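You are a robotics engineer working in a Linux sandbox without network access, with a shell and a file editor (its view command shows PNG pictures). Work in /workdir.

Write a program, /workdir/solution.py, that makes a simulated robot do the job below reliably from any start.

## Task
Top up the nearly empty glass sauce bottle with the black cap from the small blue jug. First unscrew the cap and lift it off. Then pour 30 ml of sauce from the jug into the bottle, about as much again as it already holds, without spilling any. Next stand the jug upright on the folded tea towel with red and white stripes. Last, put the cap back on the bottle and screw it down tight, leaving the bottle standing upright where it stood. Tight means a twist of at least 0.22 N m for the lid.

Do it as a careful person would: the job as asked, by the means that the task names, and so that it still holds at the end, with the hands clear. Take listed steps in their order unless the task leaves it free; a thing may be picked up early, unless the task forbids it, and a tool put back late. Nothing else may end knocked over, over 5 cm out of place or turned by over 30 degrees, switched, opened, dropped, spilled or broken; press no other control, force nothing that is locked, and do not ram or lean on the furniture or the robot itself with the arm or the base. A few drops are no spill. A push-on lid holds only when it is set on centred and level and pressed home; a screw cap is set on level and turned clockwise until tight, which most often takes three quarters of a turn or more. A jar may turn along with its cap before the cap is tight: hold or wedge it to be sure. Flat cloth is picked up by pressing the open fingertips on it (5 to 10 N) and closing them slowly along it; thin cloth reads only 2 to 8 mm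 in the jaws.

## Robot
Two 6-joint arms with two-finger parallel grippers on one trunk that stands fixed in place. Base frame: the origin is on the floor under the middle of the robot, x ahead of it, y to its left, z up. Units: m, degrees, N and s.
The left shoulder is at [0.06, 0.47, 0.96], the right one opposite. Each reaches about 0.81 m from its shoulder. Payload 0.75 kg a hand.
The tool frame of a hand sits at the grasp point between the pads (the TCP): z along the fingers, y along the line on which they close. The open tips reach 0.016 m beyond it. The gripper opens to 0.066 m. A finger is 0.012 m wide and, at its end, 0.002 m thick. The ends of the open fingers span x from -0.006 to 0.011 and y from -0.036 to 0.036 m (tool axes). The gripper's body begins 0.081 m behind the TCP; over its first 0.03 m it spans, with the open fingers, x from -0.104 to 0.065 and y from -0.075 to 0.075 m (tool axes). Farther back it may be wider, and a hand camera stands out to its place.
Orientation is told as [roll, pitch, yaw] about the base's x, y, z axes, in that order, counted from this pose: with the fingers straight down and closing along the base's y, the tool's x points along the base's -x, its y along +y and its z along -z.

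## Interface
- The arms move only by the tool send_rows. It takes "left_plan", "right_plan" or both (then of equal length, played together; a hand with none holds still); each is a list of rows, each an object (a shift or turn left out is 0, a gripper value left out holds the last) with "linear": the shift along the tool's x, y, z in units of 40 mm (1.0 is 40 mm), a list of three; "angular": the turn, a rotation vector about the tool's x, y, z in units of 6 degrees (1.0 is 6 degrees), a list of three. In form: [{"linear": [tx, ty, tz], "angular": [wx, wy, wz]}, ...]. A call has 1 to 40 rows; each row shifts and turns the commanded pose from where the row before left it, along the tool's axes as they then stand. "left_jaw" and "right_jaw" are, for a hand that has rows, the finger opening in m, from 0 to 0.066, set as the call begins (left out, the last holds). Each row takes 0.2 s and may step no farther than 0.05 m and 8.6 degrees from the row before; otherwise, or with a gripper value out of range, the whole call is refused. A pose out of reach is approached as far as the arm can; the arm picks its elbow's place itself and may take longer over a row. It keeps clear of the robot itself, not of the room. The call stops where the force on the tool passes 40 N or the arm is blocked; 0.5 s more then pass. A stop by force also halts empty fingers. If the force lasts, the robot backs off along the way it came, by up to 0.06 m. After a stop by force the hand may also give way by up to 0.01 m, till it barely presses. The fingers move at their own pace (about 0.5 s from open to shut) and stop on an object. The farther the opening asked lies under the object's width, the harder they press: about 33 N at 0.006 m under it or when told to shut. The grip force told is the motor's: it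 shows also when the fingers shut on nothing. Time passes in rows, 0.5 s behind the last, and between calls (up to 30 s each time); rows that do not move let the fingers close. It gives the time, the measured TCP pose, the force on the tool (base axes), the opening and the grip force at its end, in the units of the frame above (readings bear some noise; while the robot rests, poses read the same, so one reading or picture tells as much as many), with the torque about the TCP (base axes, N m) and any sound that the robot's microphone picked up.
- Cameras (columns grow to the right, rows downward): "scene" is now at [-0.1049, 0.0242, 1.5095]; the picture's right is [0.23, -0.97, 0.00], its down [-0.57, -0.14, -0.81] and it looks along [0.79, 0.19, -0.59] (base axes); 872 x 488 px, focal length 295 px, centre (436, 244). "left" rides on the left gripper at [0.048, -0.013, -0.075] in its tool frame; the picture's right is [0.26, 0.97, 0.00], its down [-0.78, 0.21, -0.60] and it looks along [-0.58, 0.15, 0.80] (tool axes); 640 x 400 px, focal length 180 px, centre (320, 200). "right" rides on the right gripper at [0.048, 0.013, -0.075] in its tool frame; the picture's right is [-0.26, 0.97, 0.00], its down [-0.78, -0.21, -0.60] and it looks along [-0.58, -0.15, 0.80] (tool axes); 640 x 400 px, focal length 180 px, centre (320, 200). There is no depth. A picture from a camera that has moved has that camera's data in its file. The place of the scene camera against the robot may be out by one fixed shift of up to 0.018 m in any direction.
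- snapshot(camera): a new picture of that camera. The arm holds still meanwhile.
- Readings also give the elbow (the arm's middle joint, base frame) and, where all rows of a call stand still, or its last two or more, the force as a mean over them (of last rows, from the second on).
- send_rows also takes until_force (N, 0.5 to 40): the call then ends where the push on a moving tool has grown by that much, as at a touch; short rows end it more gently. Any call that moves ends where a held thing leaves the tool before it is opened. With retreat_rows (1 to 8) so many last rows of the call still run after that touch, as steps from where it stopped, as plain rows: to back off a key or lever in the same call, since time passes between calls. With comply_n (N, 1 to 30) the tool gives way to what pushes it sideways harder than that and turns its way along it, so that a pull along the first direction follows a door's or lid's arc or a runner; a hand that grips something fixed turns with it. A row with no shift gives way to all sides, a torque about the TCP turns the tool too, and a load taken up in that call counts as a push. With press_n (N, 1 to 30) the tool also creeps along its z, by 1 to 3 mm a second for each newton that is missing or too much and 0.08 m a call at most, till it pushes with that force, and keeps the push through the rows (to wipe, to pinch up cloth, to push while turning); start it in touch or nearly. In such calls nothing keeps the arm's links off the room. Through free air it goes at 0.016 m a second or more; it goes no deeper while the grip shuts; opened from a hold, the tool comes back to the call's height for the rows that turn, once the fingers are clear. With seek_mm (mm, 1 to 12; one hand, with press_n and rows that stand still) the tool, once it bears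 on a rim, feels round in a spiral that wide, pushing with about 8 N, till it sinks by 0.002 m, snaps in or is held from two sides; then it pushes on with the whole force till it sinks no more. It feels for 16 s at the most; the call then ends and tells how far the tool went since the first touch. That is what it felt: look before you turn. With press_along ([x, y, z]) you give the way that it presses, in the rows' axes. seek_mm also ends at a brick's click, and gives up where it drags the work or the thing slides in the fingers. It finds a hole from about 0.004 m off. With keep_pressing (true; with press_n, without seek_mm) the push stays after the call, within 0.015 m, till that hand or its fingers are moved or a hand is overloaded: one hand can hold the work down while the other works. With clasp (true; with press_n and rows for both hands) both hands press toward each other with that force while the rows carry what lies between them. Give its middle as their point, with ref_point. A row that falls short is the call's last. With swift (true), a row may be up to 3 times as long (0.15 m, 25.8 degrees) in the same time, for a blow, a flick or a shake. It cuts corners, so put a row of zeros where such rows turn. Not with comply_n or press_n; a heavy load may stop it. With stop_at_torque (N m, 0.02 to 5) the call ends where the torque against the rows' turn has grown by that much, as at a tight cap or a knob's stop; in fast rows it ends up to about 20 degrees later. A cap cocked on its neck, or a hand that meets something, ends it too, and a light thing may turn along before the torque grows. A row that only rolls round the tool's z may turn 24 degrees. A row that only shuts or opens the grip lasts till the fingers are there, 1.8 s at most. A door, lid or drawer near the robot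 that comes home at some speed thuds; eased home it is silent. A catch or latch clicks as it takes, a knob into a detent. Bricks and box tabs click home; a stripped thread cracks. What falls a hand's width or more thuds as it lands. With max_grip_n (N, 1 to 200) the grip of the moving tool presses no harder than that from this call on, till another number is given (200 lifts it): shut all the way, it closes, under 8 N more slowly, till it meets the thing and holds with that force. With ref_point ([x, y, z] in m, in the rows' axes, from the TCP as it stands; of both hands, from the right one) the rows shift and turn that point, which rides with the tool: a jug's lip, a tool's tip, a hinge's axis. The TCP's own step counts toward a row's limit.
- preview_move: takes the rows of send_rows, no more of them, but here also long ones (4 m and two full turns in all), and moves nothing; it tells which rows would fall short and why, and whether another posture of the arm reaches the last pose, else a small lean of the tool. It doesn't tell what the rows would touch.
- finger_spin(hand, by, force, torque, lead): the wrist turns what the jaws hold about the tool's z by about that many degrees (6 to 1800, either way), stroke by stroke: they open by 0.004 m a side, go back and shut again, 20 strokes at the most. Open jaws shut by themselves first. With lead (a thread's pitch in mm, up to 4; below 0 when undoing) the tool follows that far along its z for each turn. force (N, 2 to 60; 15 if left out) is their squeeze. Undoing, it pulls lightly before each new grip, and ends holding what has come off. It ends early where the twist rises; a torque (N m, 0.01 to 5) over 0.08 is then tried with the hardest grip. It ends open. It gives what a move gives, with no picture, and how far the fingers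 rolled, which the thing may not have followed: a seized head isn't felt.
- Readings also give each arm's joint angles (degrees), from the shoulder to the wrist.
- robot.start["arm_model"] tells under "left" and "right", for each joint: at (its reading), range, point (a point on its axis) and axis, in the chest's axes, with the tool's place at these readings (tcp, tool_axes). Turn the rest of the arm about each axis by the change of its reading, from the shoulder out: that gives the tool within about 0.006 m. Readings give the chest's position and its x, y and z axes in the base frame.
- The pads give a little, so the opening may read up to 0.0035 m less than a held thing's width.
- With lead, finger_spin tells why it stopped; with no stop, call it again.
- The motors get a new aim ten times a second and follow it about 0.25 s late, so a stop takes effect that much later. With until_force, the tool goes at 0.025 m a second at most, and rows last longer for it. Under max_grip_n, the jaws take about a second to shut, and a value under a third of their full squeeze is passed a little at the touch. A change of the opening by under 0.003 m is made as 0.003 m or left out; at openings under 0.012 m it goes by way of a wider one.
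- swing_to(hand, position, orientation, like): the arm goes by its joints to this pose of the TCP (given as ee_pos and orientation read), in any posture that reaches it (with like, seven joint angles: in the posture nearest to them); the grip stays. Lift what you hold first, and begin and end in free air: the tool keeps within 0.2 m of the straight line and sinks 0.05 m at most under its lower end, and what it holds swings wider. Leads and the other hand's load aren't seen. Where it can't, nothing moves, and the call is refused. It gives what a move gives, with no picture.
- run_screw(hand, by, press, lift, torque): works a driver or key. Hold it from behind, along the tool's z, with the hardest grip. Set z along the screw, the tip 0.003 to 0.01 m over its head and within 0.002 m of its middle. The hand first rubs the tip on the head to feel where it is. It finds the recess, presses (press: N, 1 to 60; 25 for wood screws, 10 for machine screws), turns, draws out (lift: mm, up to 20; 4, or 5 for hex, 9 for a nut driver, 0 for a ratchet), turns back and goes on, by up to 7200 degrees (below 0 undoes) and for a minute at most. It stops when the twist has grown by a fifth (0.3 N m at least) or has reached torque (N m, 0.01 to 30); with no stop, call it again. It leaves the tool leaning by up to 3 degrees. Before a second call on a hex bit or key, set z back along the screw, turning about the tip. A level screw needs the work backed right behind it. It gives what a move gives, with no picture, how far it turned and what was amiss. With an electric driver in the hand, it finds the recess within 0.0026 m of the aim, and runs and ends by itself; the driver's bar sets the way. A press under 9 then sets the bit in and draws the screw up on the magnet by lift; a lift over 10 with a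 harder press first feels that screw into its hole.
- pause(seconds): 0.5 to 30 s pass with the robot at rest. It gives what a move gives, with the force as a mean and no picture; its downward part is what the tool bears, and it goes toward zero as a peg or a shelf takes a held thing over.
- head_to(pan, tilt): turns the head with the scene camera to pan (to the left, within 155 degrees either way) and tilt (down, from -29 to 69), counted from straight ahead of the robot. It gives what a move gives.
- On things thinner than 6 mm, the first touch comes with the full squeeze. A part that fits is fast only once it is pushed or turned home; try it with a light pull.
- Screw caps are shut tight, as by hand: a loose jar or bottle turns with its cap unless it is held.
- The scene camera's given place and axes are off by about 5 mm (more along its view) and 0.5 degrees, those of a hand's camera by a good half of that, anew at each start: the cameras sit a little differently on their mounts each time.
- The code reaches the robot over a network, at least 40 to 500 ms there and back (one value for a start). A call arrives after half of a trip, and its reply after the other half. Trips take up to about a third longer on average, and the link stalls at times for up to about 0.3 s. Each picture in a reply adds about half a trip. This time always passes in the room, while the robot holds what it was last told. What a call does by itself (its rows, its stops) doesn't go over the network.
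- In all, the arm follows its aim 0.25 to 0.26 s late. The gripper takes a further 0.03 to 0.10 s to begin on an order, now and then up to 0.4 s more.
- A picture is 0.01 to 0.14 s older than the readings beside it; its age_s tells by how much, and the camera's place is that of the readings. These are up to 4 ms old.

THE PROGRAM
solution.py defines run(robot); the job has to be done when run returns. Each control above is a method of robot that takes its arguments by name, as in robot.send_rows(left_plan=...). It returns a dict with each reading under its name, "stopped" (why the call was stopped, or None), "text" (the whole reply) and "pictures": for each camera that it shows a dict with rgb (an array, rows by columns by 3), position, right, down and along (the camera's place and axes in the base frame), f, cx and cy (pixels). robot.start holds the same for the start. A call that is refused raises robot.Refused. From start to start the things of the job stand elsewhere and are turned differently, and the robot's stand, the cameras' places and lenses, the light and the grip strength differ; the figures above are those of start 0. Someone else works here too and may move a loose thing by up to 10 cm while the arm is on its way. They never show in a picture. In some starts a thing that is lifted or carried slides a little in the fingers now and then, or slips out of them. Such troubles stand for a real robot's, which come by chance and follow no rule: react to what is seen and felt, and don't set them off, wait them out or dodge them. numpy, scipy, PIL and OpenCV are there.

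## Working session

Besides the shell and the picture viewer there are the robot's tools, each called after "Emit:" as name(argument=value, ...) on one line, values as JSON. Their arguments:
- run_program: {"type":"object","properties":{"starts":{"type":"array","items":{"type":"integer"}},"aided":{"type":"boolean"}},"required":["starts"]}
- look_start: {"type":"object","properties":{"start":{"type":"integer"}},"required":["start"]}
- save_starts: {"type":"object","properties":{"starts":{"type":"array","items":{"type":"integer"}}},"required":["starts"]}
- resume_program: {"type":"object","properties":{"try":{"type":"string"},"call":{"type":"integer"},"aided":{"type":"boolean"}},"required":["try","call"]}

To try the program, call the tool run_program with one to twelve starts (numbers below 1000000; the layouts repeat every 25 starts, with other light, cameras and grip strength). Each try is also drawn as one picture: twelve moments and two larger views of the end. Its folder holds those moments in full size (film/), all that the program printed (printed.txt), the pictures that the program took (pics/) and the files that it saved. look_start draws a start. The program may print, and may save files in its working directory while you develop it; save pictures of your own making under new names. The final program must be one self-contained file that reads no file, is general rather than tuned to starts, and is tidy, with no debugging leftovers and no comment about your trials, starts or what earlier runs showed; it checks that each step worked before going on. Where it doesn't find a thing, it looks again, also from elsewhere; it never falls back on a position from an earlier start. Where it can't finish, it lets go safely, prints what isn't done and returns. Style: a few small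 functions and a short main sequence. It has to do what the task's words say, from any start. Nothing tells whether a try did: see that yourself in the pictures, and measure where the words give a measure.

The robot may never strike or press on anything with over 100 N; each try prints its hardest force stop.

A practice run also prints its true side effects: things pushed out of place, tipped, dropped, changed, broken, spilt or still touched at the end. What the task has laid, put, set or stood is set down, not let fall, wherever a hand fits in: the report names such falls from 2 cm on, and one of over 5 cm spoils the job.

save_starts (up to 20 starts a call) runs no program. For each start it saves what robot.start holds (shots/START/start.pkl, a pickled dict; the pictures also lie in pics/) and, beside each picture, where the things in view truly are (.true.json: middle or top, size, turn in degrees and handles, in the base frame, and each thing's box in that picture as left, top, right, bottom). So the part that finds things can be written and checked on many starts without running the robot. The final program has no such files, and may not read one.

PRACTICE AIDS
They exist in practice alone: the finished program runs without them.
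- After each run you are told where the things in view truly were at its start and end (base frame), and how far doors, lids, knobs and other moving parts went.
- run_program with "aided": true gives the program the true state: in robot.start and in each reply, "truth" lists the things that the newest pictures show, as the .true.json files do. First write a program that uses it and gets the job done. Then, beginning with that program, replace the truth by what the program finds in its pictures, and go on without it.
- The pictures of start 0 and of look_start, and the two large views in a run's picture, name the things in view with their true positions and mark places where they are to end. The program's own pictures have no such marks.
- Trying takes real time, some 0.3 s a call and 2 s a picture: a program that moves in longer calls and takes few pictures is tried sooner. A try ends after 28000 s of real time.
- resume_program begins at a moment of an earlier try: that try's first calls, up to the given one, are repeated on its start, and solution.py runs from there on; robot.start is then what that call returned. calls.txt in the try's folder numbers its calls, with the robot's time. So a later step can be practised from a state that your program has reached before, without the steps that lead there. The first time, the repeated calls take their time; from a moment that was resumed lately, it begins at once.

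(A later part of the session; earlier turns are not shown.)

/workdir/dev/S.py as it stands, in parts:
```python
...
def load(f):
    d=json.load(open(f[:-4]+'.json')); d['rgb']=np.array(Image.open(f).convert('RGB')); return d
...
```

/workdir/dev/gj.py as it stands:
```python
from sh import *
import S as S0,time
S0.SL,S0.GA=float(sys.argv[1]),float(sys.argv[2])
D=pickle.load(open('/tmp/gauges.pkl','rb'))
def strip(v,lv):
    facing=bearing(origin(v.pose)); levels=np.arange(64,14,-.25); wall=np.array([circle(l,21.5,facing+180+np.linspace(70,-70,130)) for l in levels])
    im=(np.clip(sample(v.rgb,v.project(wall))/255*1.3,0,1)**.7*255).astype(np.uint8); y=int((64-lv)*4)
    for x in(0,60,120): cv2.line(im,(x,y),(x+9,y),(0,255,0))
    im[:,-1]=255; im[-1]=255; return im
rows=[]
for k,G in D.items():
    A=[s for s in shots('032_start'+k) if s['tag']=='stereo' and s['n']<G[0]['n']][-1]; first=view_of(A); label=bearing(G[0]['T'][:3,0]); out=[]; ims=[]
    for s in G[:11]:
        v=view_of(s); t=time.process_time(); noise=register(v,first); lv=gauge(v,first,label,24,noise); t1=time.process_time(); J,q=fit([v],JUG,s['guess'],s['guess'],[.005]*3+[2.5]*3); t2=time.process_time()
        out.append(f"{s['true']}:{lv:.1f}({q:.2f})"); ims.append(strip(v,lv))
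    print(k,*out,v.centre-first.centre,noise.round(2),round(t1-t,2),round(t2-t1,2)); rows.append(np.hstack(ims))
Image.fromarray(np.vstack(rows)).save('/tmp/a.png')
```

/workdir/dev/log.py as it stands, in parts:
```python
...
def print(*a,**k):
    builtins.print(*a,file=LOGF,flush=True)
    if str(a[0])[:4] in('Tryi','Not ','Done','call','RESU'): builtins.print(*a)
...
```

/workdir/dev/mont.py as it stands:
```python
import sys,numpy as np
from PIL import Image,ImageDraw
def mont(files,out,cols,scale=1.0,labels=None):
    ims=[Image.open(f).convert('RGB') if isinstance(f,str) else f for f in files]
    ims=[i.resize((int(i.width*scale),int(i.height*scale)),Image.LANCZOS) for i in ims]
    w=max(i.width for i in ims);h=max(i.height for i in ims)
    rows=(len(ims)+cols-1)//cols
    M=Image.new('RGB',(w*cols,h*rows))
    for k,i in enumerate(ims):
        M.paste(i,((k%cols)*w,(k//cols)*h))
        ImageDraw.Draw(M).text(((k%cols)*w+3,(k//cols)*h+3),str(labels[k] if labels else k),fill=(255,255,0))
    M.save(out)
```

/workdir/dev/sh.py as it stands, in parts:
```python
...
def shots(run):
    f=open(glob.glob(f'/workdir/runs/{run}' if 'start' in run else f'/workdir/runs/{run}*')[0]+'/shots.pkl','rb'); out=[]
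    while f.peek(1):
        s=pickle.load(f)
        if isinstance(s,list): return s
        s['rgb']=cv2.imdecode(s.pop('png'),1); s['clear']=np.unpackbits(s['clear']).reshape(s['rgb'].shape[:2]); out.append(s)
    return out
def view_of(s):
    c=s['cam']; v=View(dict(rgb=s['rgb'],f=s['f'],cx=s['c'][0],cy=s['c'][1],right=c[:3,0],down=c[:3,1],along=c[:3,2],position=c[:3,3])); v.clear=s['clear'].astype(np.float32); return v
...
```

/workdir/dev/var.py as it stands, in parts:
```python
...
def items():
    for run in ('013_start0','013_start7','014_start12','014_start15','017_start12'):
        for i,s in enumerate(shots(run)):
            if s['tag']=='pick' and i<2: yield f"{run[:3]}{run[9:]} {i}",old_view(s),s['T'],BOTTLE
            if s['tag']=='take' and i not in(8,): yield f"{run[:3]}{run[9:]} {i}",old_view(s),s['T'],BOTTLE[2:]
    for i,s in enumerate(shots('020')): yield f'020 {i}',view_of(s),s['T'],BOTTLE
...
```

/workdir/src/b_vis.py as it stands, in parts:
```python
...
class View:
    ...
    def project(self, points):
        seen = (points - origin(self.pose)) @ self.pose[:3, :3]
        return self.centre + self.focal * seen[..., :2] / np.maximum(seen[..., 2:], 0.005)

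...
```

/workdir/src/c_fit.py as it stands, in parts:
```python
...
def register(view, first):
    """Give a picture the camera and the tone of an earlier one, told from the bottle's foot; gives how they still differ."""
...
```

```bash
cd /workdir; ls runs | grep 032 | head -20; for d in runs/032*; do echo == $d; grep -h "gauge\|aligned\|Trying" $d/log.txt | cut -c1-150 | head -24; done | head -150
```

```text
032_start0
032_start10
032_start12
032_start15
032_start16
032_start21
032_start3
032_start34
032_start39
032_start47
032_start6
032_start7
== runs/032_start0
Trying to pour 30 ml into the bottle: the right hand was stopped: stopped in row 14 (right hand): the force on the tool passed its limit at 40 N (the 
Trying to pour 30 ml into the bottle: the right hand was stopped: stopped in row 8 (right hand): the force on the tool passed its limit at 40 N (the r
Trying to pour 30 ml into the bottle: the right hand was stopped: stopped in row 5 (right hand): the force on the tool passed its limit at 40 N (the r
== runs/032_start10
Trying to stand the jug where the right hand can take its handle: the left hand was stopped: stopped in row 8 (left hand): the held thing left the too
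[145] aligned lip [ -7.4  -1.7 251.7] [  0.1 -17.3 269.3] [-7. 16. -8.] hot s[ 351 -109  999]y-37.0t0 cream[ 300 -160 1151]y-158.0t17
[150] aligned lip [ -3.9   0.1 199.4] [  1.3   0.5 197.5] [-1. 30. -1.] hot s[ 351 -109  999]y-37.0t0 cream[ 287 -151 1095]y-148.0t30
[151] #45 gauge 20.4 {'tilt': 30.0} lean 30.1 lip [  1.3   0.5 197.5] hot s[ 351 -109  999]y-37.0t0 cream[ 287 -151 1096]y-148.0t30
[154] #47 gauge 20.8 {'tilt': 33.5, 'error': -3.6, 'missing': 30.0} lean 33.4 lip [  4.7   0.8 191.5] hot s[ 351 -109  999]y-37.0t0 cream[ 290 -150 10
[157] #49 gauge 21.0 {'tilt': 37.0, 'error': -3.6, 'missing': 29.4} lean 37.0 lip [  5.4   0.2 188.4] hot s[ 351 -109  999]y-37.0t0 cream[ 290 -150 10
[160] #51 gauge 21.4 {'tilt': 40.5, 'error': -3.6, 'missing': 29.1} lean 40.4 lip [  5.4   0.7 185.6] hot s[ 351 -109  999]y-37.0t0 cream[ 289 -150 10
[164] #53 gauge 22.6 {'tilt': 44.0, 'error': -3.6, 'missing': 28.5} lean 44.3 lip [  5.   -0.3 181.9] hot s[ 351 -109  999]y-37.0t0 cream[ 289 -150 10
[168] #55 gauge 25.6 {'tilt': 47.5, 'error': -3.6, 'missing': 26.7} lean 47.5 lip [  5.5  -0.2 181.3] hot s[ 351 -109  999]y-37.0t0 cream[ 291 -149 11
[171] #57 gauge 28.8 {'tilt': 51.0, 'error': -3.6, 'missing': 22.1} lean 51.2 lip [  4.5   0.3 181. ] hot s[ 351 -109  999]y-37.0t0 cream[ 290 -149 11
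[174] #59 gauge 31.8 {'tilt': 54.5, 'error': -3.6, 'missing': 17.3} lean 54.5 lip [  4.7   0.8 181.5] hot s[ 351 -109  999]y-37.0t0 cream[ 291 -148 11
[177] #61 gauge 31.6 {'tilt': 58.0, 'error': -3.6, 'missing': 12.8} lean 57.8 lip [  5.2   1.2 183.1] hot s[ 351 -109  999]y-37.0t0 cream[ 291 -146 11
[180] #63 gauge 31.4 {'tilt': 61.5, 'error': -3.6, 'missing': 13.1} lean 61.3 lip [  4.8   0.8 182.2] hot s[ 351 -109  999]y-37.0t0 cream[ 292 -145 11
[183] #65 gauge 30.2 {'tilt': 65.0, 'error': -3.6, 'missing': 13.4} lean 64.9 lip [  4.7   0.4 183. ] hot s[ 351 -109  999]y-37.0t0 cream[ 294 -145 11
[186] #67 gauge 31.8 {'tilt': 68.5, 'error': -3.6, 'missing': 15.2} lean 68.3 lip [  5.1   1.4 183. ] hot s[ 351 -109  999]y-37.0t0 cream[ 296 -142 11
[189] #69 gauge 31.2 {'tilt': 72.0, 'error': -3.6, 'missing': 12.8} lean 71.8 lip [  4.7   0.8 184. ] hot s[ 351 -109  999]y-37.0t0 cream[ 299 -141 11
[192] #71 gauge 30.8 {'tilt': 75.5, 'error': -3.6, 'missing': 13.7} lean 75.2 lip [  4.6   1.6 184.9] hot s[ 351 -109  999]y-37.0t0 cream[ 300 -139 11
[195] #73 gauge 30.6 {'tilt': 79.0, 'error': -3.6, 'missing': 14.3} lean 78.9 lip [  4.9   0.8 182.9] hot s[ 351 -109  999]y-37.0t0 cream[ 303 -138 11
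[198] #75 gauge 31.0 {'tilt': 82.5, 'error': -3.6, 'missing': 14.6} lean 82.0 lip [  5.    1.4 184.6] hot s[ 351 -109  999]y-37.0t0 cream[ 305 -136 11
[201] #77 gauge 28.6 {'tilt': 86.0, 'error': -3.6, 'missing': 14.0} lean 85.5 lip [  5.    1.  184.8] hot s[ 351 -109  999]y-37.0t0 cream[ 308 -135 11
Trying to pour 30 ml into the bottle: the jug gives no more sauce.
Trying to pour 30 ml into the bottle: the left hand was stopped: stopped in row 18 (left hand): the held thing left the tool; the commanded pose is no
[223] aligned lip [ -7.6   0.  252.7] [ -2.  -15.4 273.6] [-18.  16.  -8.] hot s[ 351 -109  999]y-37.0t0 cream[ 300 -162 1154]y-159.0t22
[228] aligned lip [ -3.3  -0.6 199.3] [  1.9  -2.  193.3] [ 2. 30. -0.] hot s[ 351 -109  999]y-37.0t0 cream[ 289 -150 1093]y-149.0t31
== runs/032_start12
[121] aligned lip [ -6.7   0.1 251.9] [ -4.5 -19.6 259.6] [-3. 20. -2.] hot s[450 -49 999]y5.0t0 cream[ 377  -64 1141]y171.0t21
[127] aligned lip [ -1.8  -1.4 200.7] [ -0.3   4.2 190.2] [-2. 31.  1.] hot s[450 -49 999]y5.0t0 cream[ 375  -46 1091]y173.0t30
[128] #38 gauge 22.0 {'tilt': 30.0} lean 30.7 lip [ -0.3   4.2 190.2] hot s[450 -49 999]y5.0t0 cream[ 375  -46 1091]y173.0t30
[132] #40 gauge 23.6 {'tilt': 33.5, 'error': -2.0, 'missing': 30.0} lean 33.4 lip [  5.6  -1.  192.6] hot s[450 -49 999]y5.0t0 cream[ 382  -48 1097]y1
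[137] #42 gauge 23.4 {'tilt': 37.0, 'error': -2.0, 'missing': 27.6} lean 37.0 lip [  5.2  -1.  189. ] hot s[450 -49 999]y5.0t0 cream[ 381  -48 1098]y1
[140] #44 gauge 23.2 {'tilt': 40.5, 'error': -2.0, 'missing': 27.9} lean 40.4 lip [  4.9  -0.8 187.1] hot s[450 -49 999]y5.0t0 cream[ 380  -47 1100]y1
[143] #46 gauge 23.6 {'tilt': 44.0, 'error': -2.0, 'missing': 28.2} lean 43.9 lip [  5.3  -0.4 185.7] hot s[450 -49 999]y5.0t0 cream[ 380  -47 1103]y1
[146] #48 gauge 25.4 {'tilt': 47.5, 'error': -2.0, 'missing': 27.6} lean 47.2 lip [  5.8  -0.1 184.8] hot s[450 -49 999]y5.0t0 cream[ 381  -47 1107]y1
[152] #50 gauge 25.6 {'tilt': 51.0, 'error': -2.0, 'missing': 24.9} lean 51.3 lip [  5.4  -0.7 179.2] hot s[450 -49 999]y5.0t0 cream[ 381  -47 1107]y1
[156] #52 gauge 30.0 {'tilt': 54.5, 'error': -2.0, 'missing': 24.6} lean 54.4 lip [  4.    0.7 183.2] hot s[450 -49 999]y5.0t0 cream[ 381  -46 1116]y1
[162] #54 gauge 30.4 {'tilt': 58.0, 'error': -2.0, 'missing': 17.9} lean 58.1 lip [  5.9   0.4 180.9] hot s[450 -49 999]y5.0t0 cream[ 384  -47 1119]y1
[168] #56 gauge 30.4 {'tilt': 61.5, 'error': -2.0, 'missing': 17.3} lean 61.5 lip [  4.1   0.6 183.4] hot s[450 -49 999]y5.0t0 cream[ 384  -47 1126]y1
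[173] #58 gauge 30.6 {'tilt': 65.0, 'error': -2.0, 'missing': 17.3} lean 65.2 lip [  4.8  -0.3 182.7] hot s[450 -49 999]y5.0t0 cream[ 387  -47 1129]y1
[178] #60 gauge 30.0 {'tilt': 68.5, 'error': -2.0, 'missing': 17.0} lean 68.7 lip [  5.    0.2 181.3] hot s[450 -49 999]y5.0t0 cream[ 388  -46 1132]y1
[182] #62 gauge 29.4 {'tilt': 72.0, 'error': -2.0, 'missing': 17.9} lean 72.1 lip [  4.2   0.9 184.4] hot s[450 -49 999]y5.0t0 cream[ 388  -46 1137]y1
[185] #65 gauge 29.8 {'tilt': 75.5, 'error': -2.0, 'missing': 18.8} lean 75.5 lip [  4.8  -0.2 184.3] hot s[450 -49 999]y5.0t0 cream[ 391  -47 1139]y1
[188] #67 gauge 29.8 {'tilt': 79.0, 'error': -2.0, 'missing': 18.2} lean 79.2 lip [  5.5   1.2 183.5] hot s[450 -49 999]y5.0t0 cream[ 391  -47 1140]y1
[191] #70 gauge 30.2 {'tilt': 82.5, 'error': -2.0, 'missing': 18.2} lean 82.5 lip [  5.2   1.4 183.8] hot s[450 -49 999]y5.0t0 cream[ 390  -47 1143]y1
[197] #73 gauge 29.6 {'tilt': 86.0, 'error': -2.0, 'missing': 17.6} lean 86.0 lip [  5.8   0.2 179.1] hot s[450 -49 999]y5.0t0 cream[ 390  -49 1138]y1
Trying to pour 30 ml into the bottle: the jug gives no more sauce.
[216] aligned lip [ -7.4   0.9 251.5] [ -4.3 -10.6 253.8] [-8. 24.  5.] hot s[450 -49 999]y5.0t0 cream[ 375  -67 1143]y170.0t28
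[220] aligned lip [ -2.9   0.2 200.3] [ -1.    1.3 195.2] [-6. 32. -1.] hot s[450 -49 999]y5.0t0 cream[ 374  -46 1096]y166.0t31
[221] #90 gauge 27.2 {'tilt': 30.0} lean 32.2 lip [ -1.    1.3 195.2] hot s[450 -49 999]y5.0t0 cream[ 374  -46 1096]y166.0t31
[226] #92 gauge 26.6 {'tilt': 33.5, 'error': -4.4, 'missing': 18.5} lean 33.5 lip [  4.6  -0.4 190.4] hot s[450 -49 999]y5.0t0 cream[ 378  -46 1091]y1
== runs/032_start15
Trying to pour 30 ml into the bottle: the right hand was stopped: stopped in row 7 (right hand): the force on the tool passed its limit at 40 N (the r
Trying to pour 30 ml into the bottle: the right hand was stopped: stopped in row 6 (right hand): the force on the tool passed its limit at 40 N (the r
Trying to pour 30 ml into the bottle: the right hand was stopped: stopped in row 6 (right hand): the force on the tool passed its limit at 40 N (the r
== runs/032_start16
Trying to stand the jug where the right hand can take its handle: the left hand was stopped: stopped in row 13 (left hand): the held thing left the to
Trying to pour 30 ml into the bottle: the right hand was stopped: stopped in row 14 (right hand): the force on the tool passed its limit at 40 N (the 
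Trying to pour 30 ml into the bottle: the right hand was stopped: stopped in row 6 (right hand): the force on the tool passed its limit at 40 N (the r
Trying to pour 30 ml into the bottle: the right hand was stopped: stopped in row 6 (right hand): the force on the tool passed its limit at 40 N (the r
== runs/032_start21
Trying to pour 30 ml into the bottle: the right hand was stopped: stopped in row 7 (right hand): the force on the tool passed its limit at 40 N (the r
Trying to pour 30 ml into the bottle: the right hand was stopped: stopped in row 7 (right hand): the force on the tool passed its limit at 40 N (the r
Trying to pour 30 ml into the bottle: the right hand was stopped: stopped in row 6 (right hand): the force on the tool passed its limit at 40 N (the r
== runs/032_start3
[128] aligned lip [ -7.    1.4 250.8] [  7.1 -11.4 253.2] [-4. 23. -1.] hot s[ 348  -47 1016]y-114.0t0 cream[ 282  -60 1150]y173.0t20
[132] aligned lip [ -2.3  -0.1 201.7] [ -6.7   0.3 194.9] [ 2. 30.  0.] hot s[ 348  -47 1016]y-114.0t0 cream[ 268  -47 1106]y175.0t27
[133] #45 gauge 18.4 {'tilt': 30.0} lean 30.1 lip [ -6.7   0.3 194.9] hot s[ 348  -47 1016]y-114.0t0 cream[ 268  -47 1106]y175.0t27
[137] #47 gauge 18.6 {'tilt': 33.5, 'error': -5.6, 'missing': 30.0} lean 33.5 lip [  3.7   1.4 190.1] hot s[ 348  -47 1016]y-114.0t0 cream[ 277  -48 1
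[140] #49 gauge 19.0 {'tilt': 37.0, 'error': -5.6, 'missing': 29.7} lean 36.9 lip [  4.3  -0.3 189.6] hot s[ 348  -47 1016]y-114.0t0 cream[ 276  -49 1
[143] #51 gauge 17.6 {'tilt': 40.5, 'error': -5.6, 'missing': 29.1} lean 40.3 lip [  4.   -0.8 187.4] hot s[ 348  -47 1016]y-114.0t0 cream[ 274  -49 1
[146] #53 gauge 18.2 {'tilt': 44.0, 'error': -5.6, 'missing': 31.2} lean 43.5 lip [  4.1  -0.1 184.5] hot s[ 348  -47 1016]y-114.0t0 cream[ 275  -49 1
[149] #55 gauge 17.8 {'tilt': 47.5, 'error': -5.6, 'missing': 30.3} lean 47.1 lip [  3.5  -0.6 184. ] hot s[ 348  -47 1016]y-114.0t0 cream[ 275  -49 1
[152] #57 gauge 19.6 {'tilt': 51.0, 'error': -5.6, 'missing': 30.9} lean 50.5 lip [  4.6  -0.2 185.1] hot s[ 348  -47 1016]y-114.0t0 cream[ 276  -49 1
[155] #59 gauge 22.6 {'tilt': 54.5, 'error': -5.6, 'missing': 28.2} lean 53.8 lip [  4.4  -0.5 184.9] hot s[ 348  -47 1016]y-114.0t0 cream[ 276  -49 1
[158] #61 gauge 30.8 {'tilt': 58.0, 'error': -5.6, 'missing': 23.7} lean 57.4 lip [  5.6  -0.2 184.8] hot s[ 348  -47 1016]y-114.0t0 cream[ 279  -49 1
[161] #63 gauge 35.0 {'tilt': 61.5, 'error': -5.6, 'missing': 11.3} lean 60.8 lip [  6.1   0.9 185.3] hot s[ 348  -47 1016]y-114.0t0 cream[ 279  -47 1
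[165] #65 gauge 34.4 {'tilt': 63.2, 'error': -5.6, 'missing': 4.9} lean 63.5 lip [  5.1   0.1 182.9] hot s[ 348  -47 1016]y-114.0t0 cream[ 280  -47 11
[168] #67 gauge 34.8 {'tilt': 65.3, 'error': -5.6, 'missing': 5.8} lean 65.2 lip [  5.5  -0.2 182.5] hot s[ 348  -47 1016]y-114.0t0 cream[ 282  -48 11
[171] #69 gauge 35.0 {'tilt': 67.1, 'error': -5.6, 'missing': 5.2} lean 67.0 lip [  6.2  -0.1 182.3] hot s[ 348  -47 1016]y-114.0t0 cream[ 282  -47 11
[174] #72 gauge 34.6 {'tilt': 68.8, 'error': -5.6, 'missing': 4.9} lean 68.7 lip [  6.1  -0.1 183.2] hot s[ 348  -47 1016]y-114.0t0 cream[ 284  -48 11
[177] #74 gauge 33.4 {'tilt': 70.7, 'error': -5.6, 'missing': 5.5} lean 70.3 lip [  6.2   0.8 184.2] hot s[ 348  -47 1016]y-114.0t0 cream[ 285  -47 11
[180] #76 gauge 34.6 {'tilt': 73.3, 'error': -5.6, 'missing': 7.4} lean 73.1 lip [  6.4   0.1 183.3] hot s[ 348  -47 1015]y-114.0t0 cream[ 287  -46 11
[185] #78 gauge 34.6 {'tilt': 75.2, 'error': -5.6, 'missing': 5.5} lean 75.3 lip [  4.5   0.5 181.8] hot s[ 348  -47 1015]y-114.0t0 cream[ 287  -47 11
[190] #80 gauge 34.2 {'tilt': 77.2, 'error': -5.6, 'missing': 5.5} lean 77.4 lip [  5.1  -0.1 181.6] hot s[ 348  -47 1015]y-114.0t0 cream[ 289  -47 11
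[193] #82 gauge 33.8 {'tilt': 79.3, 'error': -5.6, 'missing': 6.1} lean 79.4 lip [  5.4  -1.1 182.2] hot s[ 348  -47 1015]y-114.0t0 cream[ 290  -48 11
[196] #84 gauge 34.2 {'tilt': 81.7, 'error': -5.6, 'missing': 6.7} lean 81.7 lip [  5.   -1.8 182. ] hot s[ 348  -47 1015]y-114.0t0 cream[ 292  -48 11
[201] #86 gauge 34.0 {'tilt': 83.8, 'error': -5.6, 'missing': 6.1} lean 84.2 lip [  4.2  -1.1 181.2] hot s[ 348  -47 1014]y-114.0t0 cream[ 293  -47 11
[206] #88 gauge 34.6 {'tilt': 86.1, 'error': -5.6, 'missing': 6.4} lean 86.1 lip [  5.4  -0.6 183.5] hot s[ 348  -47 1014]y-114.0t0 cream[ 296  -47 11
== runs/032_start34
Trying to pour 30 ml into the bottle: the right hand was stopped: stopped in row 7 (right hand): the force on the tool passed its limit at 40 N (the r
Trying to pour 30 ml into the bottle: the right hand was stopped: stopped in row 6 (right hand): the force on the tool passed its limit at 40 N (the r
Trying to pour 30 ml into the bottle: the right hand was stopped: stopped in row 6 (right hand): the force on the tool passed its limit at 40 N (the r
== runs/032_start39
Trying to stand the jug where the right hand can take its handle: the left hand was stopped: stopped in row 9 (left hand): the held thing left the too
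[144] aligned lip [ -7.6   0.  251.5] [-30.1  23.  250.6] [-2. 23. -2.] hot s[370 -84 999]y-66.0t0 cream[ 265  -89 1143]y-167.0t23
[149] aligned lip [ -2.8  -0.1 201.7] [ -1.5   0.9 206.9] [ 1. 29.  1.] hot s[370 -84 999]y-66.0t0 cream[ 297 -105 1107]y-165.0t29
[150] #46 gauge 24.6 {'tilt': 30.0} lean 29.2 lip [ -1.5   0.9 206.9] hot s[370 -84 999]y-66.0t0 cream[ 296 -105 1107]y-165.0t29
[153] #48 gauge 25.6 {'tilt': 33.5, 'error': 0.6, 'missing': 30.0} lean 33.2 lip [  4.1  -1.2 192.4] hot s[370 -84 999]y-66.0t0 cream[ 301 -105 1099]y
[156] #50 gauge 26.0 {'tilt': 37.0, 'error': 0.6, 'missing': 28.5} lean 36.9 lip [  5.2  -0.7 189.7] hot s[370 -84 999]y-66.0t0 cream[ 301 -105 1100]y
[159] #52 gauge 25.4 {'tilt': 40.5, 'error': 0.6, 'missing': 27.9} lean 40.0 lip [  4.3  -0.  188.5] hot s[370 -84 999]y-66.0t0 cream[ 301 -105 1103]y
[162] #54 gauge 26.2 {'tilt': 44.0, 'error': 0.6, 'missing': 28.8} lean 43.5 lip [  4.4  -0.9 185.7] hot s[370 -84 999]y-66.0t0 cream[ 301 -106 1105]y
[165] #56 gauge 25.6 {'tilt': 47.5, 'error': 0.6, 'missing': 27.6} lean 47.0 lip [  5.   -0.6 183.8] hot s[370 -84 999]y-66.0t0 cream[ 302 -106 1107]y
[169] #58 gauge 30.8 {'tilt': 51.0, 'error': 0.6, 'missing': 28.5} lean 51.1 lip [  4.9   0.4 182.4] hot s[370 -84 999]y-66.0t0 cream[ 302 -105 1111]y
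[172] #60 gauge 34.8 {'tilt': 54.5, 'error': 0.6, 'missing': 20.6} lean 54.2 lip [  5.3   1.1 183.6] hot s[370 -84 999]y-66.0t0 cream[ 303 -105 1116]y
[175] #62 gauge 32.6 {'tilt': 58.0, 'error': 0.6, 'missing': 14.6} lean 57.9 lip [  5.    0.5 183.3] hot s[370 -84 999]y-66.0t0 cream[ 305 -105 1121]y
[178] #64 gauge 32.2 {'tilt': 61.5, 'error': 0.6, 'missing': 17.9} lean 61.3 lip [  5.6   0.9 182.9] hot s[370 -84 999]y-66.0t0 cream[ 307 -105 1124]y
[181] #66 gauge 32.2 {'tilt': 65.0, 'error': 0.6, 'missing': 18.5} lean 64.7 lip [  5.1   0.7 183.1] hot s[370 -84 999]y-66.0t0 cream[ 308 -105 1129]y
[184] #68 gauge 32.8 {'tilt': 68.5, 'error': 0.6, 'missing': 18.5} lean 68.0 lip [  4.7   1.3 185. ] hot s[370 -84 999]y-66.0t0 cream[ 310 -105 1134]y
[187] #70 gauge 32.6 {'tilt': 72.0, 'error': 0.6, 'missing': 17.6} lean 71.6 lip [  5.8   1.3 184. ] hot s[370 -84 999]y-66.0t0 cream[ 313 -105 1137]y
[190] #72 gauge 32.8 {'tilt': 75.5, 'error': 0.6, 'missing': 17.9} lean 75.2 lip [  5.3   1.5 183.8] hot s[370 -84 999]y-66.0t0 cream[ 315 -106 1140]y
[193] #74 gauge 32.4 {'tilt': 79.0, 'error': 0.6, 'missing': 17.6} lean 78.5 lip [  4.8   1.6 184.2] hot s[370 -84 999]y-66.0t0 cream[ 316 -106 1144]y
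[196] #76 gauge 33.6 {'tilt': 82.5, 'error': 0.6, 'missing': 18.2} lean 82.0 lip [  5.6   2.2 183.8] hot s[370 -84 999]y-66.0t0 cream[ 320 -105 1146]y
[199] #78 gauge 33.8 {'tilt': 86.0, 'error': 0.6, 'missing': 16.4} lean 85.4 lip [  5.9   2.1 183.8] hot s[370 -84 999]y-66.0t0 cream[ 323 -106 1150]y
Trying to pour 30 ml into the bottle: the jug gives no more sauce.
[217] aligned lip [ -6.8  -1.4 251. ] [-27.5  15.7 250.6] [-6. 29.  2.] hot s[370 -84 999]y-66.0t0 cream[ 266  -91 1145]y-169.0t23
[221] aligned lip [ -3.2  -0.3 201.8] [ -1.9   3.9 205.9] [ 5. 24. -6.] hot s[370 -84 999]y-66.0t0 cream[ 295  -92 1100]y-170.0t25
[222] #93 gauge 33.2 {'tilt': 30.0} lean 24.5 lip [ -1.9   3.9 205.9] hot s[370 -84 999]y-66.0t0 cream[ 295  -92 1100]y-170.0t25
== runs/032_start47
Trying to stand the jug where the right hand can take its handle: no room to take the jug's handle.
Trying to stand the jug where the right hand can take its handle: what the left hand lifted slid in its fingers.
[195] aligned lip [ -7.7   0.3 252.4] [-14.  -16.9 248.4] [-4. 22. -1.] hot s[347 -89 999]y-31.0t0 cream[ 269 -123 1140]y-174.0t28
[199] aligned lip [ -1.6  -0.6 201.3] [ -0.3  11.9 199.9] [-7. 31.  3.] hot s[347 -89 999]y-31.0t0 cream[ 273 -103 1102]y-174.0t33
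[200] #52 gauge 24.6 {'tilt': 30.0} lean 32.1 lip [ -0.3  11.9 199.9] hot s[347 -89 999]y-31.0t0 cream[ 272 -103 1102]y-174.0t33
[204] #54 gauge 24.4 {'tilt': 33.5, 'error': 0.6, 'missing': 30.0} lean 33.5 lip [  5.    0.6 191.2] hot s[347 -89 999]y-31.0t0 cream[ 278 -105 1095]y
[208] #56 gauge 24.2 {'tilt': 37.0, 'error': 0.6, 'missing': 30.3} lean 37.2 lip [  4.8   0.5 187.2] hot s[347 -89 999]y-31.0t0 cream[ 278 -105 1097]y
[211] #58 gauge 24.2 {'tilt': 40.5, 'error': 0.6, 'missing': 30.6} lean 40.5 lip [  4.6  -0.1 185.3] hot s[347 -89 999]y-31.0t0 cream[ 278 -105 1100]y
[214] #60 gauge 24.0 {'tilt': 44.0, 'error': 0.6, 'missing': 30.6} lean 44.0 lip [  5.5  -0.3 183. ] hot s[347 -89 999]y-31.0t0 cream[ 278 -105 1101]y
[217] #62 gauge 24.6 {'tilt': 47.5, 'error': 0.6, 'missing': 30.9} lean 47.1 lip [  4.8  -0.  183.8] hot s[347 -89 999]y-31.0t0 cream[ 278 -105 1106]y
[220] #64 gauge 29.4 {'tilt': 51.0, 'error': 0.6, 'missing': 30.0} lean 50.9 lip [  5.9   0.2 183.1] hot s[347 -89 999]y-31.0t0 cream[ 280 -104 1110]y
[224] #66 gauge 29.6 {'tilt': 54.5, 'error': 0.6, 'missing': 22.8} lean 54.6 lip [  4.5   1.1 181.6] hot s[347 -89 999]y-31.0t0 cream[ 279 -104 1114]y
[227] #68 gauge 34.4 {'tilt': 58.0, 'error': 0.6, 'missing': 22.5} lean 57.7 lip [  4.4   0.3 184. ] hot s[347 -89 999]y-31.0t0 cream[ 280 -104 1120]y
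[230] #70 gauge 34.8 {'tilt': 61.5, 'error': 0.6, 'missing': 15.2} lean 61.3 lip [  3.3   1.  183.6] hot s[347 -89 999]y-31.0t0 cream[ 281 -103 1125]y
[233] #72 gauge 33.2 {'tilt': 65.0, 'error': 0.6, 'missing': 14.6} lean 64.6 lip [  3.9   0.8 184. ] hot s[347 -89 999]y-31.0t0 cream[ 283 -103 1130]y
[236] #74 gauge 33.4 {'tilt': 68.5, 'error': 0.6, 'missing': 17.0} lean 67.9 lip [  4.1   0.5 185.4] hot s[347 -89 999]y-31.0t0 cream[ 285 -103 1134]y
[240] #76 gauge 33.6 {'tilt': 72.0, 'error': 0.6, 'missing': 16.7} lean 72.2 lip [  4.3   0.1 182.9] hot s[347 -89 999]y-31.0t0 cream[ 288 -102 1137]y
[243] #78 gauge 33.6 {'tilt': 75.5, 'error': 0.6, 'missing': 16.4} lean 75.5 lip [  5.2  -0.5 182.9] hot s[347 -89 999]y-31.0t0 cream[ 290 -101 1141]y
[246] #80 gauge 34.4 {'tilt': 79.0, 'error': 0.6, 'missing': 16.4} lean 78.7 lip [  5.5  -0.1 183.4] hot s[347 -89 999]y-31.0t0 cream[ 293 -100 1144]y
[249] #82 gauge 33.6 {'tilt': 82.5, 'error': 0.6, 'missing': 15.2} lean 82.4 lip [  5.4  -0.3 183.3] hot s[347 -89 999]y-31.0t0 cream[ 296  -99 1148]y
[252] #84 gauge 33.4 {'tilt': 86.0, 'error': 0.6, 'missing': 16.4} lean 85.6 lip [  5.4   0.1 184.2] hot s[347 -89 999]y-31.0t0 cream[ 299  -98 1152]y
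Trying to pour 30 ml into the bottle: the jug gives no more sauce.
[271] aligned lip [ -8.9  -0.6 253. ] [-24.  -28.2 252.6] [-0. 21. -0.] hot s[347 -89 999]y-31.0t0 cream[ 263 -124 1141]y-176.0t32
Trying to pour 30 ml into the bottle: the two pictures of the jug do not agree.
== runs/032_start6
Trying to pour 30 ml into the bottle: what the right hand lifted slid in its fingers.
[156] aligned lip [ -6.8   0.2 252.2] [ -1.9  -3.7 256.5] [-1. 22. -1.] hot s[363 -98 999]y77.0t0 cream[ 437 -112 1149]y-10.0t21
[163] aligned lip [ -3.3  -0.1 200.8] [ -5.5   1.9 203.4] [ 3. 30.  2.] hot s[363 -98 999]y77.0t0 cream[ 442 -116 1104]y-9.0t29
```

```bash
cd /workdir/dev; export OMP_NUM_THREADS=1 OPENBLAS_NUM_THREADS=1; head -12 sh.py | cut -c1-200; python3 gj.py 0.5 1.5 | sed -E 's/\([0-9.]+\)//g' | cut -c1-200; grep -h "" ../runs/032_start3/printed.txt | tail -8 | cut -c1-300
```

```text
from S import *
import sys
def shots(run):
    f=open(glob.glob(f'/workdir/runs/{run}' if 'start' in run else f'/workdir/runs/{run}*')[0]+'/shots.pkl','rb'); out=[]
    while f.peek(1):
        s=pickle.load(f)
        if isinstance(s,list): return s
        s['rgb']=cv2.imdecode(s.pop('png'),1); s['clear']=np.unpackbits(s['clear']).reshape(s['rgb'].shape[:2]); out.append(s)
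    return out
def view_of(s):
    c=s['cam']; v=View(dict(rgb=s['rgb'],f=s['f'],cx=s['c'][0],cy=s['c'][1],right=c[:3,0],down=c[:3,1],along=c[:3,2],position=c[:3,3])); v.clear=s['clear'].astype(np.float32); return v
if __name__=='__main__':
10 30:24.0 33:24.0 37:24.0 40:24.0 44:24.0 47:29.5 51:33.8 54:42.0 58:51.0 61:61.0 65:70.5 [-1.75 -0.75] 0.66 0.05 0.06
12 30:24.0 33:24.0 36:24.0 40:24.0 43:24.0 47:28.5 51:28.5 54:42.0 58:57.0 62:68.5 65:73.2 [0.75 0.5 ] 0.48 0.05 0.09
3 27:24.0 30:24.0 34:24.0 37:24.0 41:24.0 44:24.0 47:24.0 51:30.8 54:37.8 58:46.0 61:56.2 [0.25 1.  ] 0.36 0.04 0.09
39 29:24.0 33:24.0 37:24.0 40:24.0 43:24.0 46:26.8 50:34.5 54:41.0 57:50.2 60:57.2 64:67.8 [-5.25  0.25] 0.55 0.05 0.06
47 33:24.0 34:24.0 37:24.0 41:24.0 44:24.0 47:24.8 51:32.8 55:33.0 58:45.8 61:57.0 65:66.5 [-1.  -0.5] 0.34 0.04 0.04
6 29:24.0 32:24.0 35:24.0 39:24.0 42:24.0 46:24.0 49:30.2 52:35.2 56:43.5 60:52.0 63:61.8 [2.5 0. ] 0.33 0.04 0.03
7 29:24.0 33:24.0 36:24.0 39:24.0 43:24.0 46:24.0 49:31.0 53:39.0 56:44.0 60:55.0 63:64.5 [-3.   0.5] 0.45 0.05 0.05
Trying to pour 30 ml into the bottle: the jug gives no more sauce.
Trying to pour 30 ml into the bottle: the left hand does not see its thing where it should be.
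Trying to pour 30 ml into the bottle: the jug gives no more sauce.
Not done: pour 30 ml into the bottle; stand the jug on the towel; put the cap back on and screw it tight; stand the bottle where it stood
calls 363 clock 1106.3 real 5837 {'snapshot': 489.5, 'send_rows': 4549.3, 'pause': 494.4} cpu 274 MB 235 03:42:27
```

```bash
cd /workdir/dev; export OMP_NUM_THREADS=1 OPENBLAS_NUM_THREADS=1; cat > gk.py <<'E'
from sh import *
D=pickle.load(open('/tmp/gauges.pkl','rb'))
for k,G in D.items():
    A=[s for s in shots('032_start'+k) if s['tag']=='stereo' and s['n']<G[0]['n']][-1]; first=view_of(A); out=[]
    for s in G[:11:2]:
        v=view_of(s); p=np.array([0,0,.1]); r=v.project(p)-first.project(p); register(v,first); out.append(f"{(v.centre-first.centre).round(1).tolist()}/{r.round(1).tolist()}".replace(' ',''))
    print(k,*out)
E
python3 gk.py; cat S.py | head
```

```text
10 [-0.5,-0.2]/[0.0,0.0] [-1.0,-0.5]/[-1.5,0.2] [-1.2,-0.8]/[-2.2,-0.6] [-1.5,-1.0]/[-2.4,-0.7] [-1.8,-1.0]/[-2.5,-0.7] [-1.8,-0.8]/[-2.6,-0.8]
12 [0.8,-0.2]/[0.0,0.0] [1.0,-0.2]/[1.4,-0.5] [1.0,-0.2]/[1.7,-0.6] [0.8,0.0]/[1.0,-0.1] [0.5,0.5]/[0.9,0.3] [0.8,0.5]/[1.1,0.4]
3 [0.0,0.5]/[0.0,0.0] [0.2,0.8]/[0.1,0.6] [0.2,0.8]/[0.1,0.9] [0.2,0.8]/[0.1,0.9] [0.2,1.0]/[0.3,0.9] [0.2,1.0]/[0.3,0.9]
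39 [-1.0,0.2]/[0.0,0.0] [-3.0,0.5]/[-3.2,0.1] [-4.0,0.5]/[-4.5,0.2] [-4.5,0.5]/[-4.9,-0.0] [-5.0,0.2]/[-5.2,-0.0] [-5.2,0.2]/[-5.4,-0.1]
47 [0.0,0.0]/[0.0,0.0] [-0.2,-0.2]/[-0.2,-0.1] [-0.5,-0.5]/[-0.4,-0.1] [-0.5,-0.5]/[-0.5,-0.2] [-0.8,-0.5]/[-0.6,-0.4] [-1.0,-0.5]/[-0.7,-0.4]
6 [0.8,0.2]/[0.0,0.0] [2.0,0.0]/[2.2,0.2] [2.5,0.0]/[2.8,0.1] [2.5,0.0]/[3.0,0.0] [2.5,0.0]/[3.3,0.3] [2.5,0.0]/[3.4,0.3]
7 [-0.5,0.0]/[0.0,0.0] [-1.5,0.2]/[-1.4,0.0] [-2.0,0.2]/[-1.8,0.6] [-2.2,0.2]/[-2.3,0.8] [-2.8,0.5]/[-2.6,0.8] [-3.0,0.5]/[-3.1,0.7]
import os,json,pickle,glob
from PIL import Image,ImageDraw
for _f in ('a_geom','b_vis','c_fit','d_scene','e_hand','f_plan','g_job'):
    if os.path.exists(f'/workdir/src/{_f}.py'): exec(compile(open(f'/workdir/src/{_f}.py').read(),f'/workdir/src/{_f}.py','exec'))
from mont import mont
np.set_printoptions(suppress=True,linewidth=200,precision=4)
def load(f):
    d=json.load(open(f[:-4]+'.json')); d['rgb']=np.array(Image.open(f).convert('RGB')); return d
def rpy(o,p): return shift(*p)@turn(z=o[2])@turn(y=o[1])@turn(x=o[0])@turn(y=180)
NOM={1:put(turn(-31.14,-23.99,72.45),np.array([.0482,-.0128,-.0747])),-1:put(turn(-25.67,-33.38,100.81),np.array([.0482,.0128,-.0747]))}
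```

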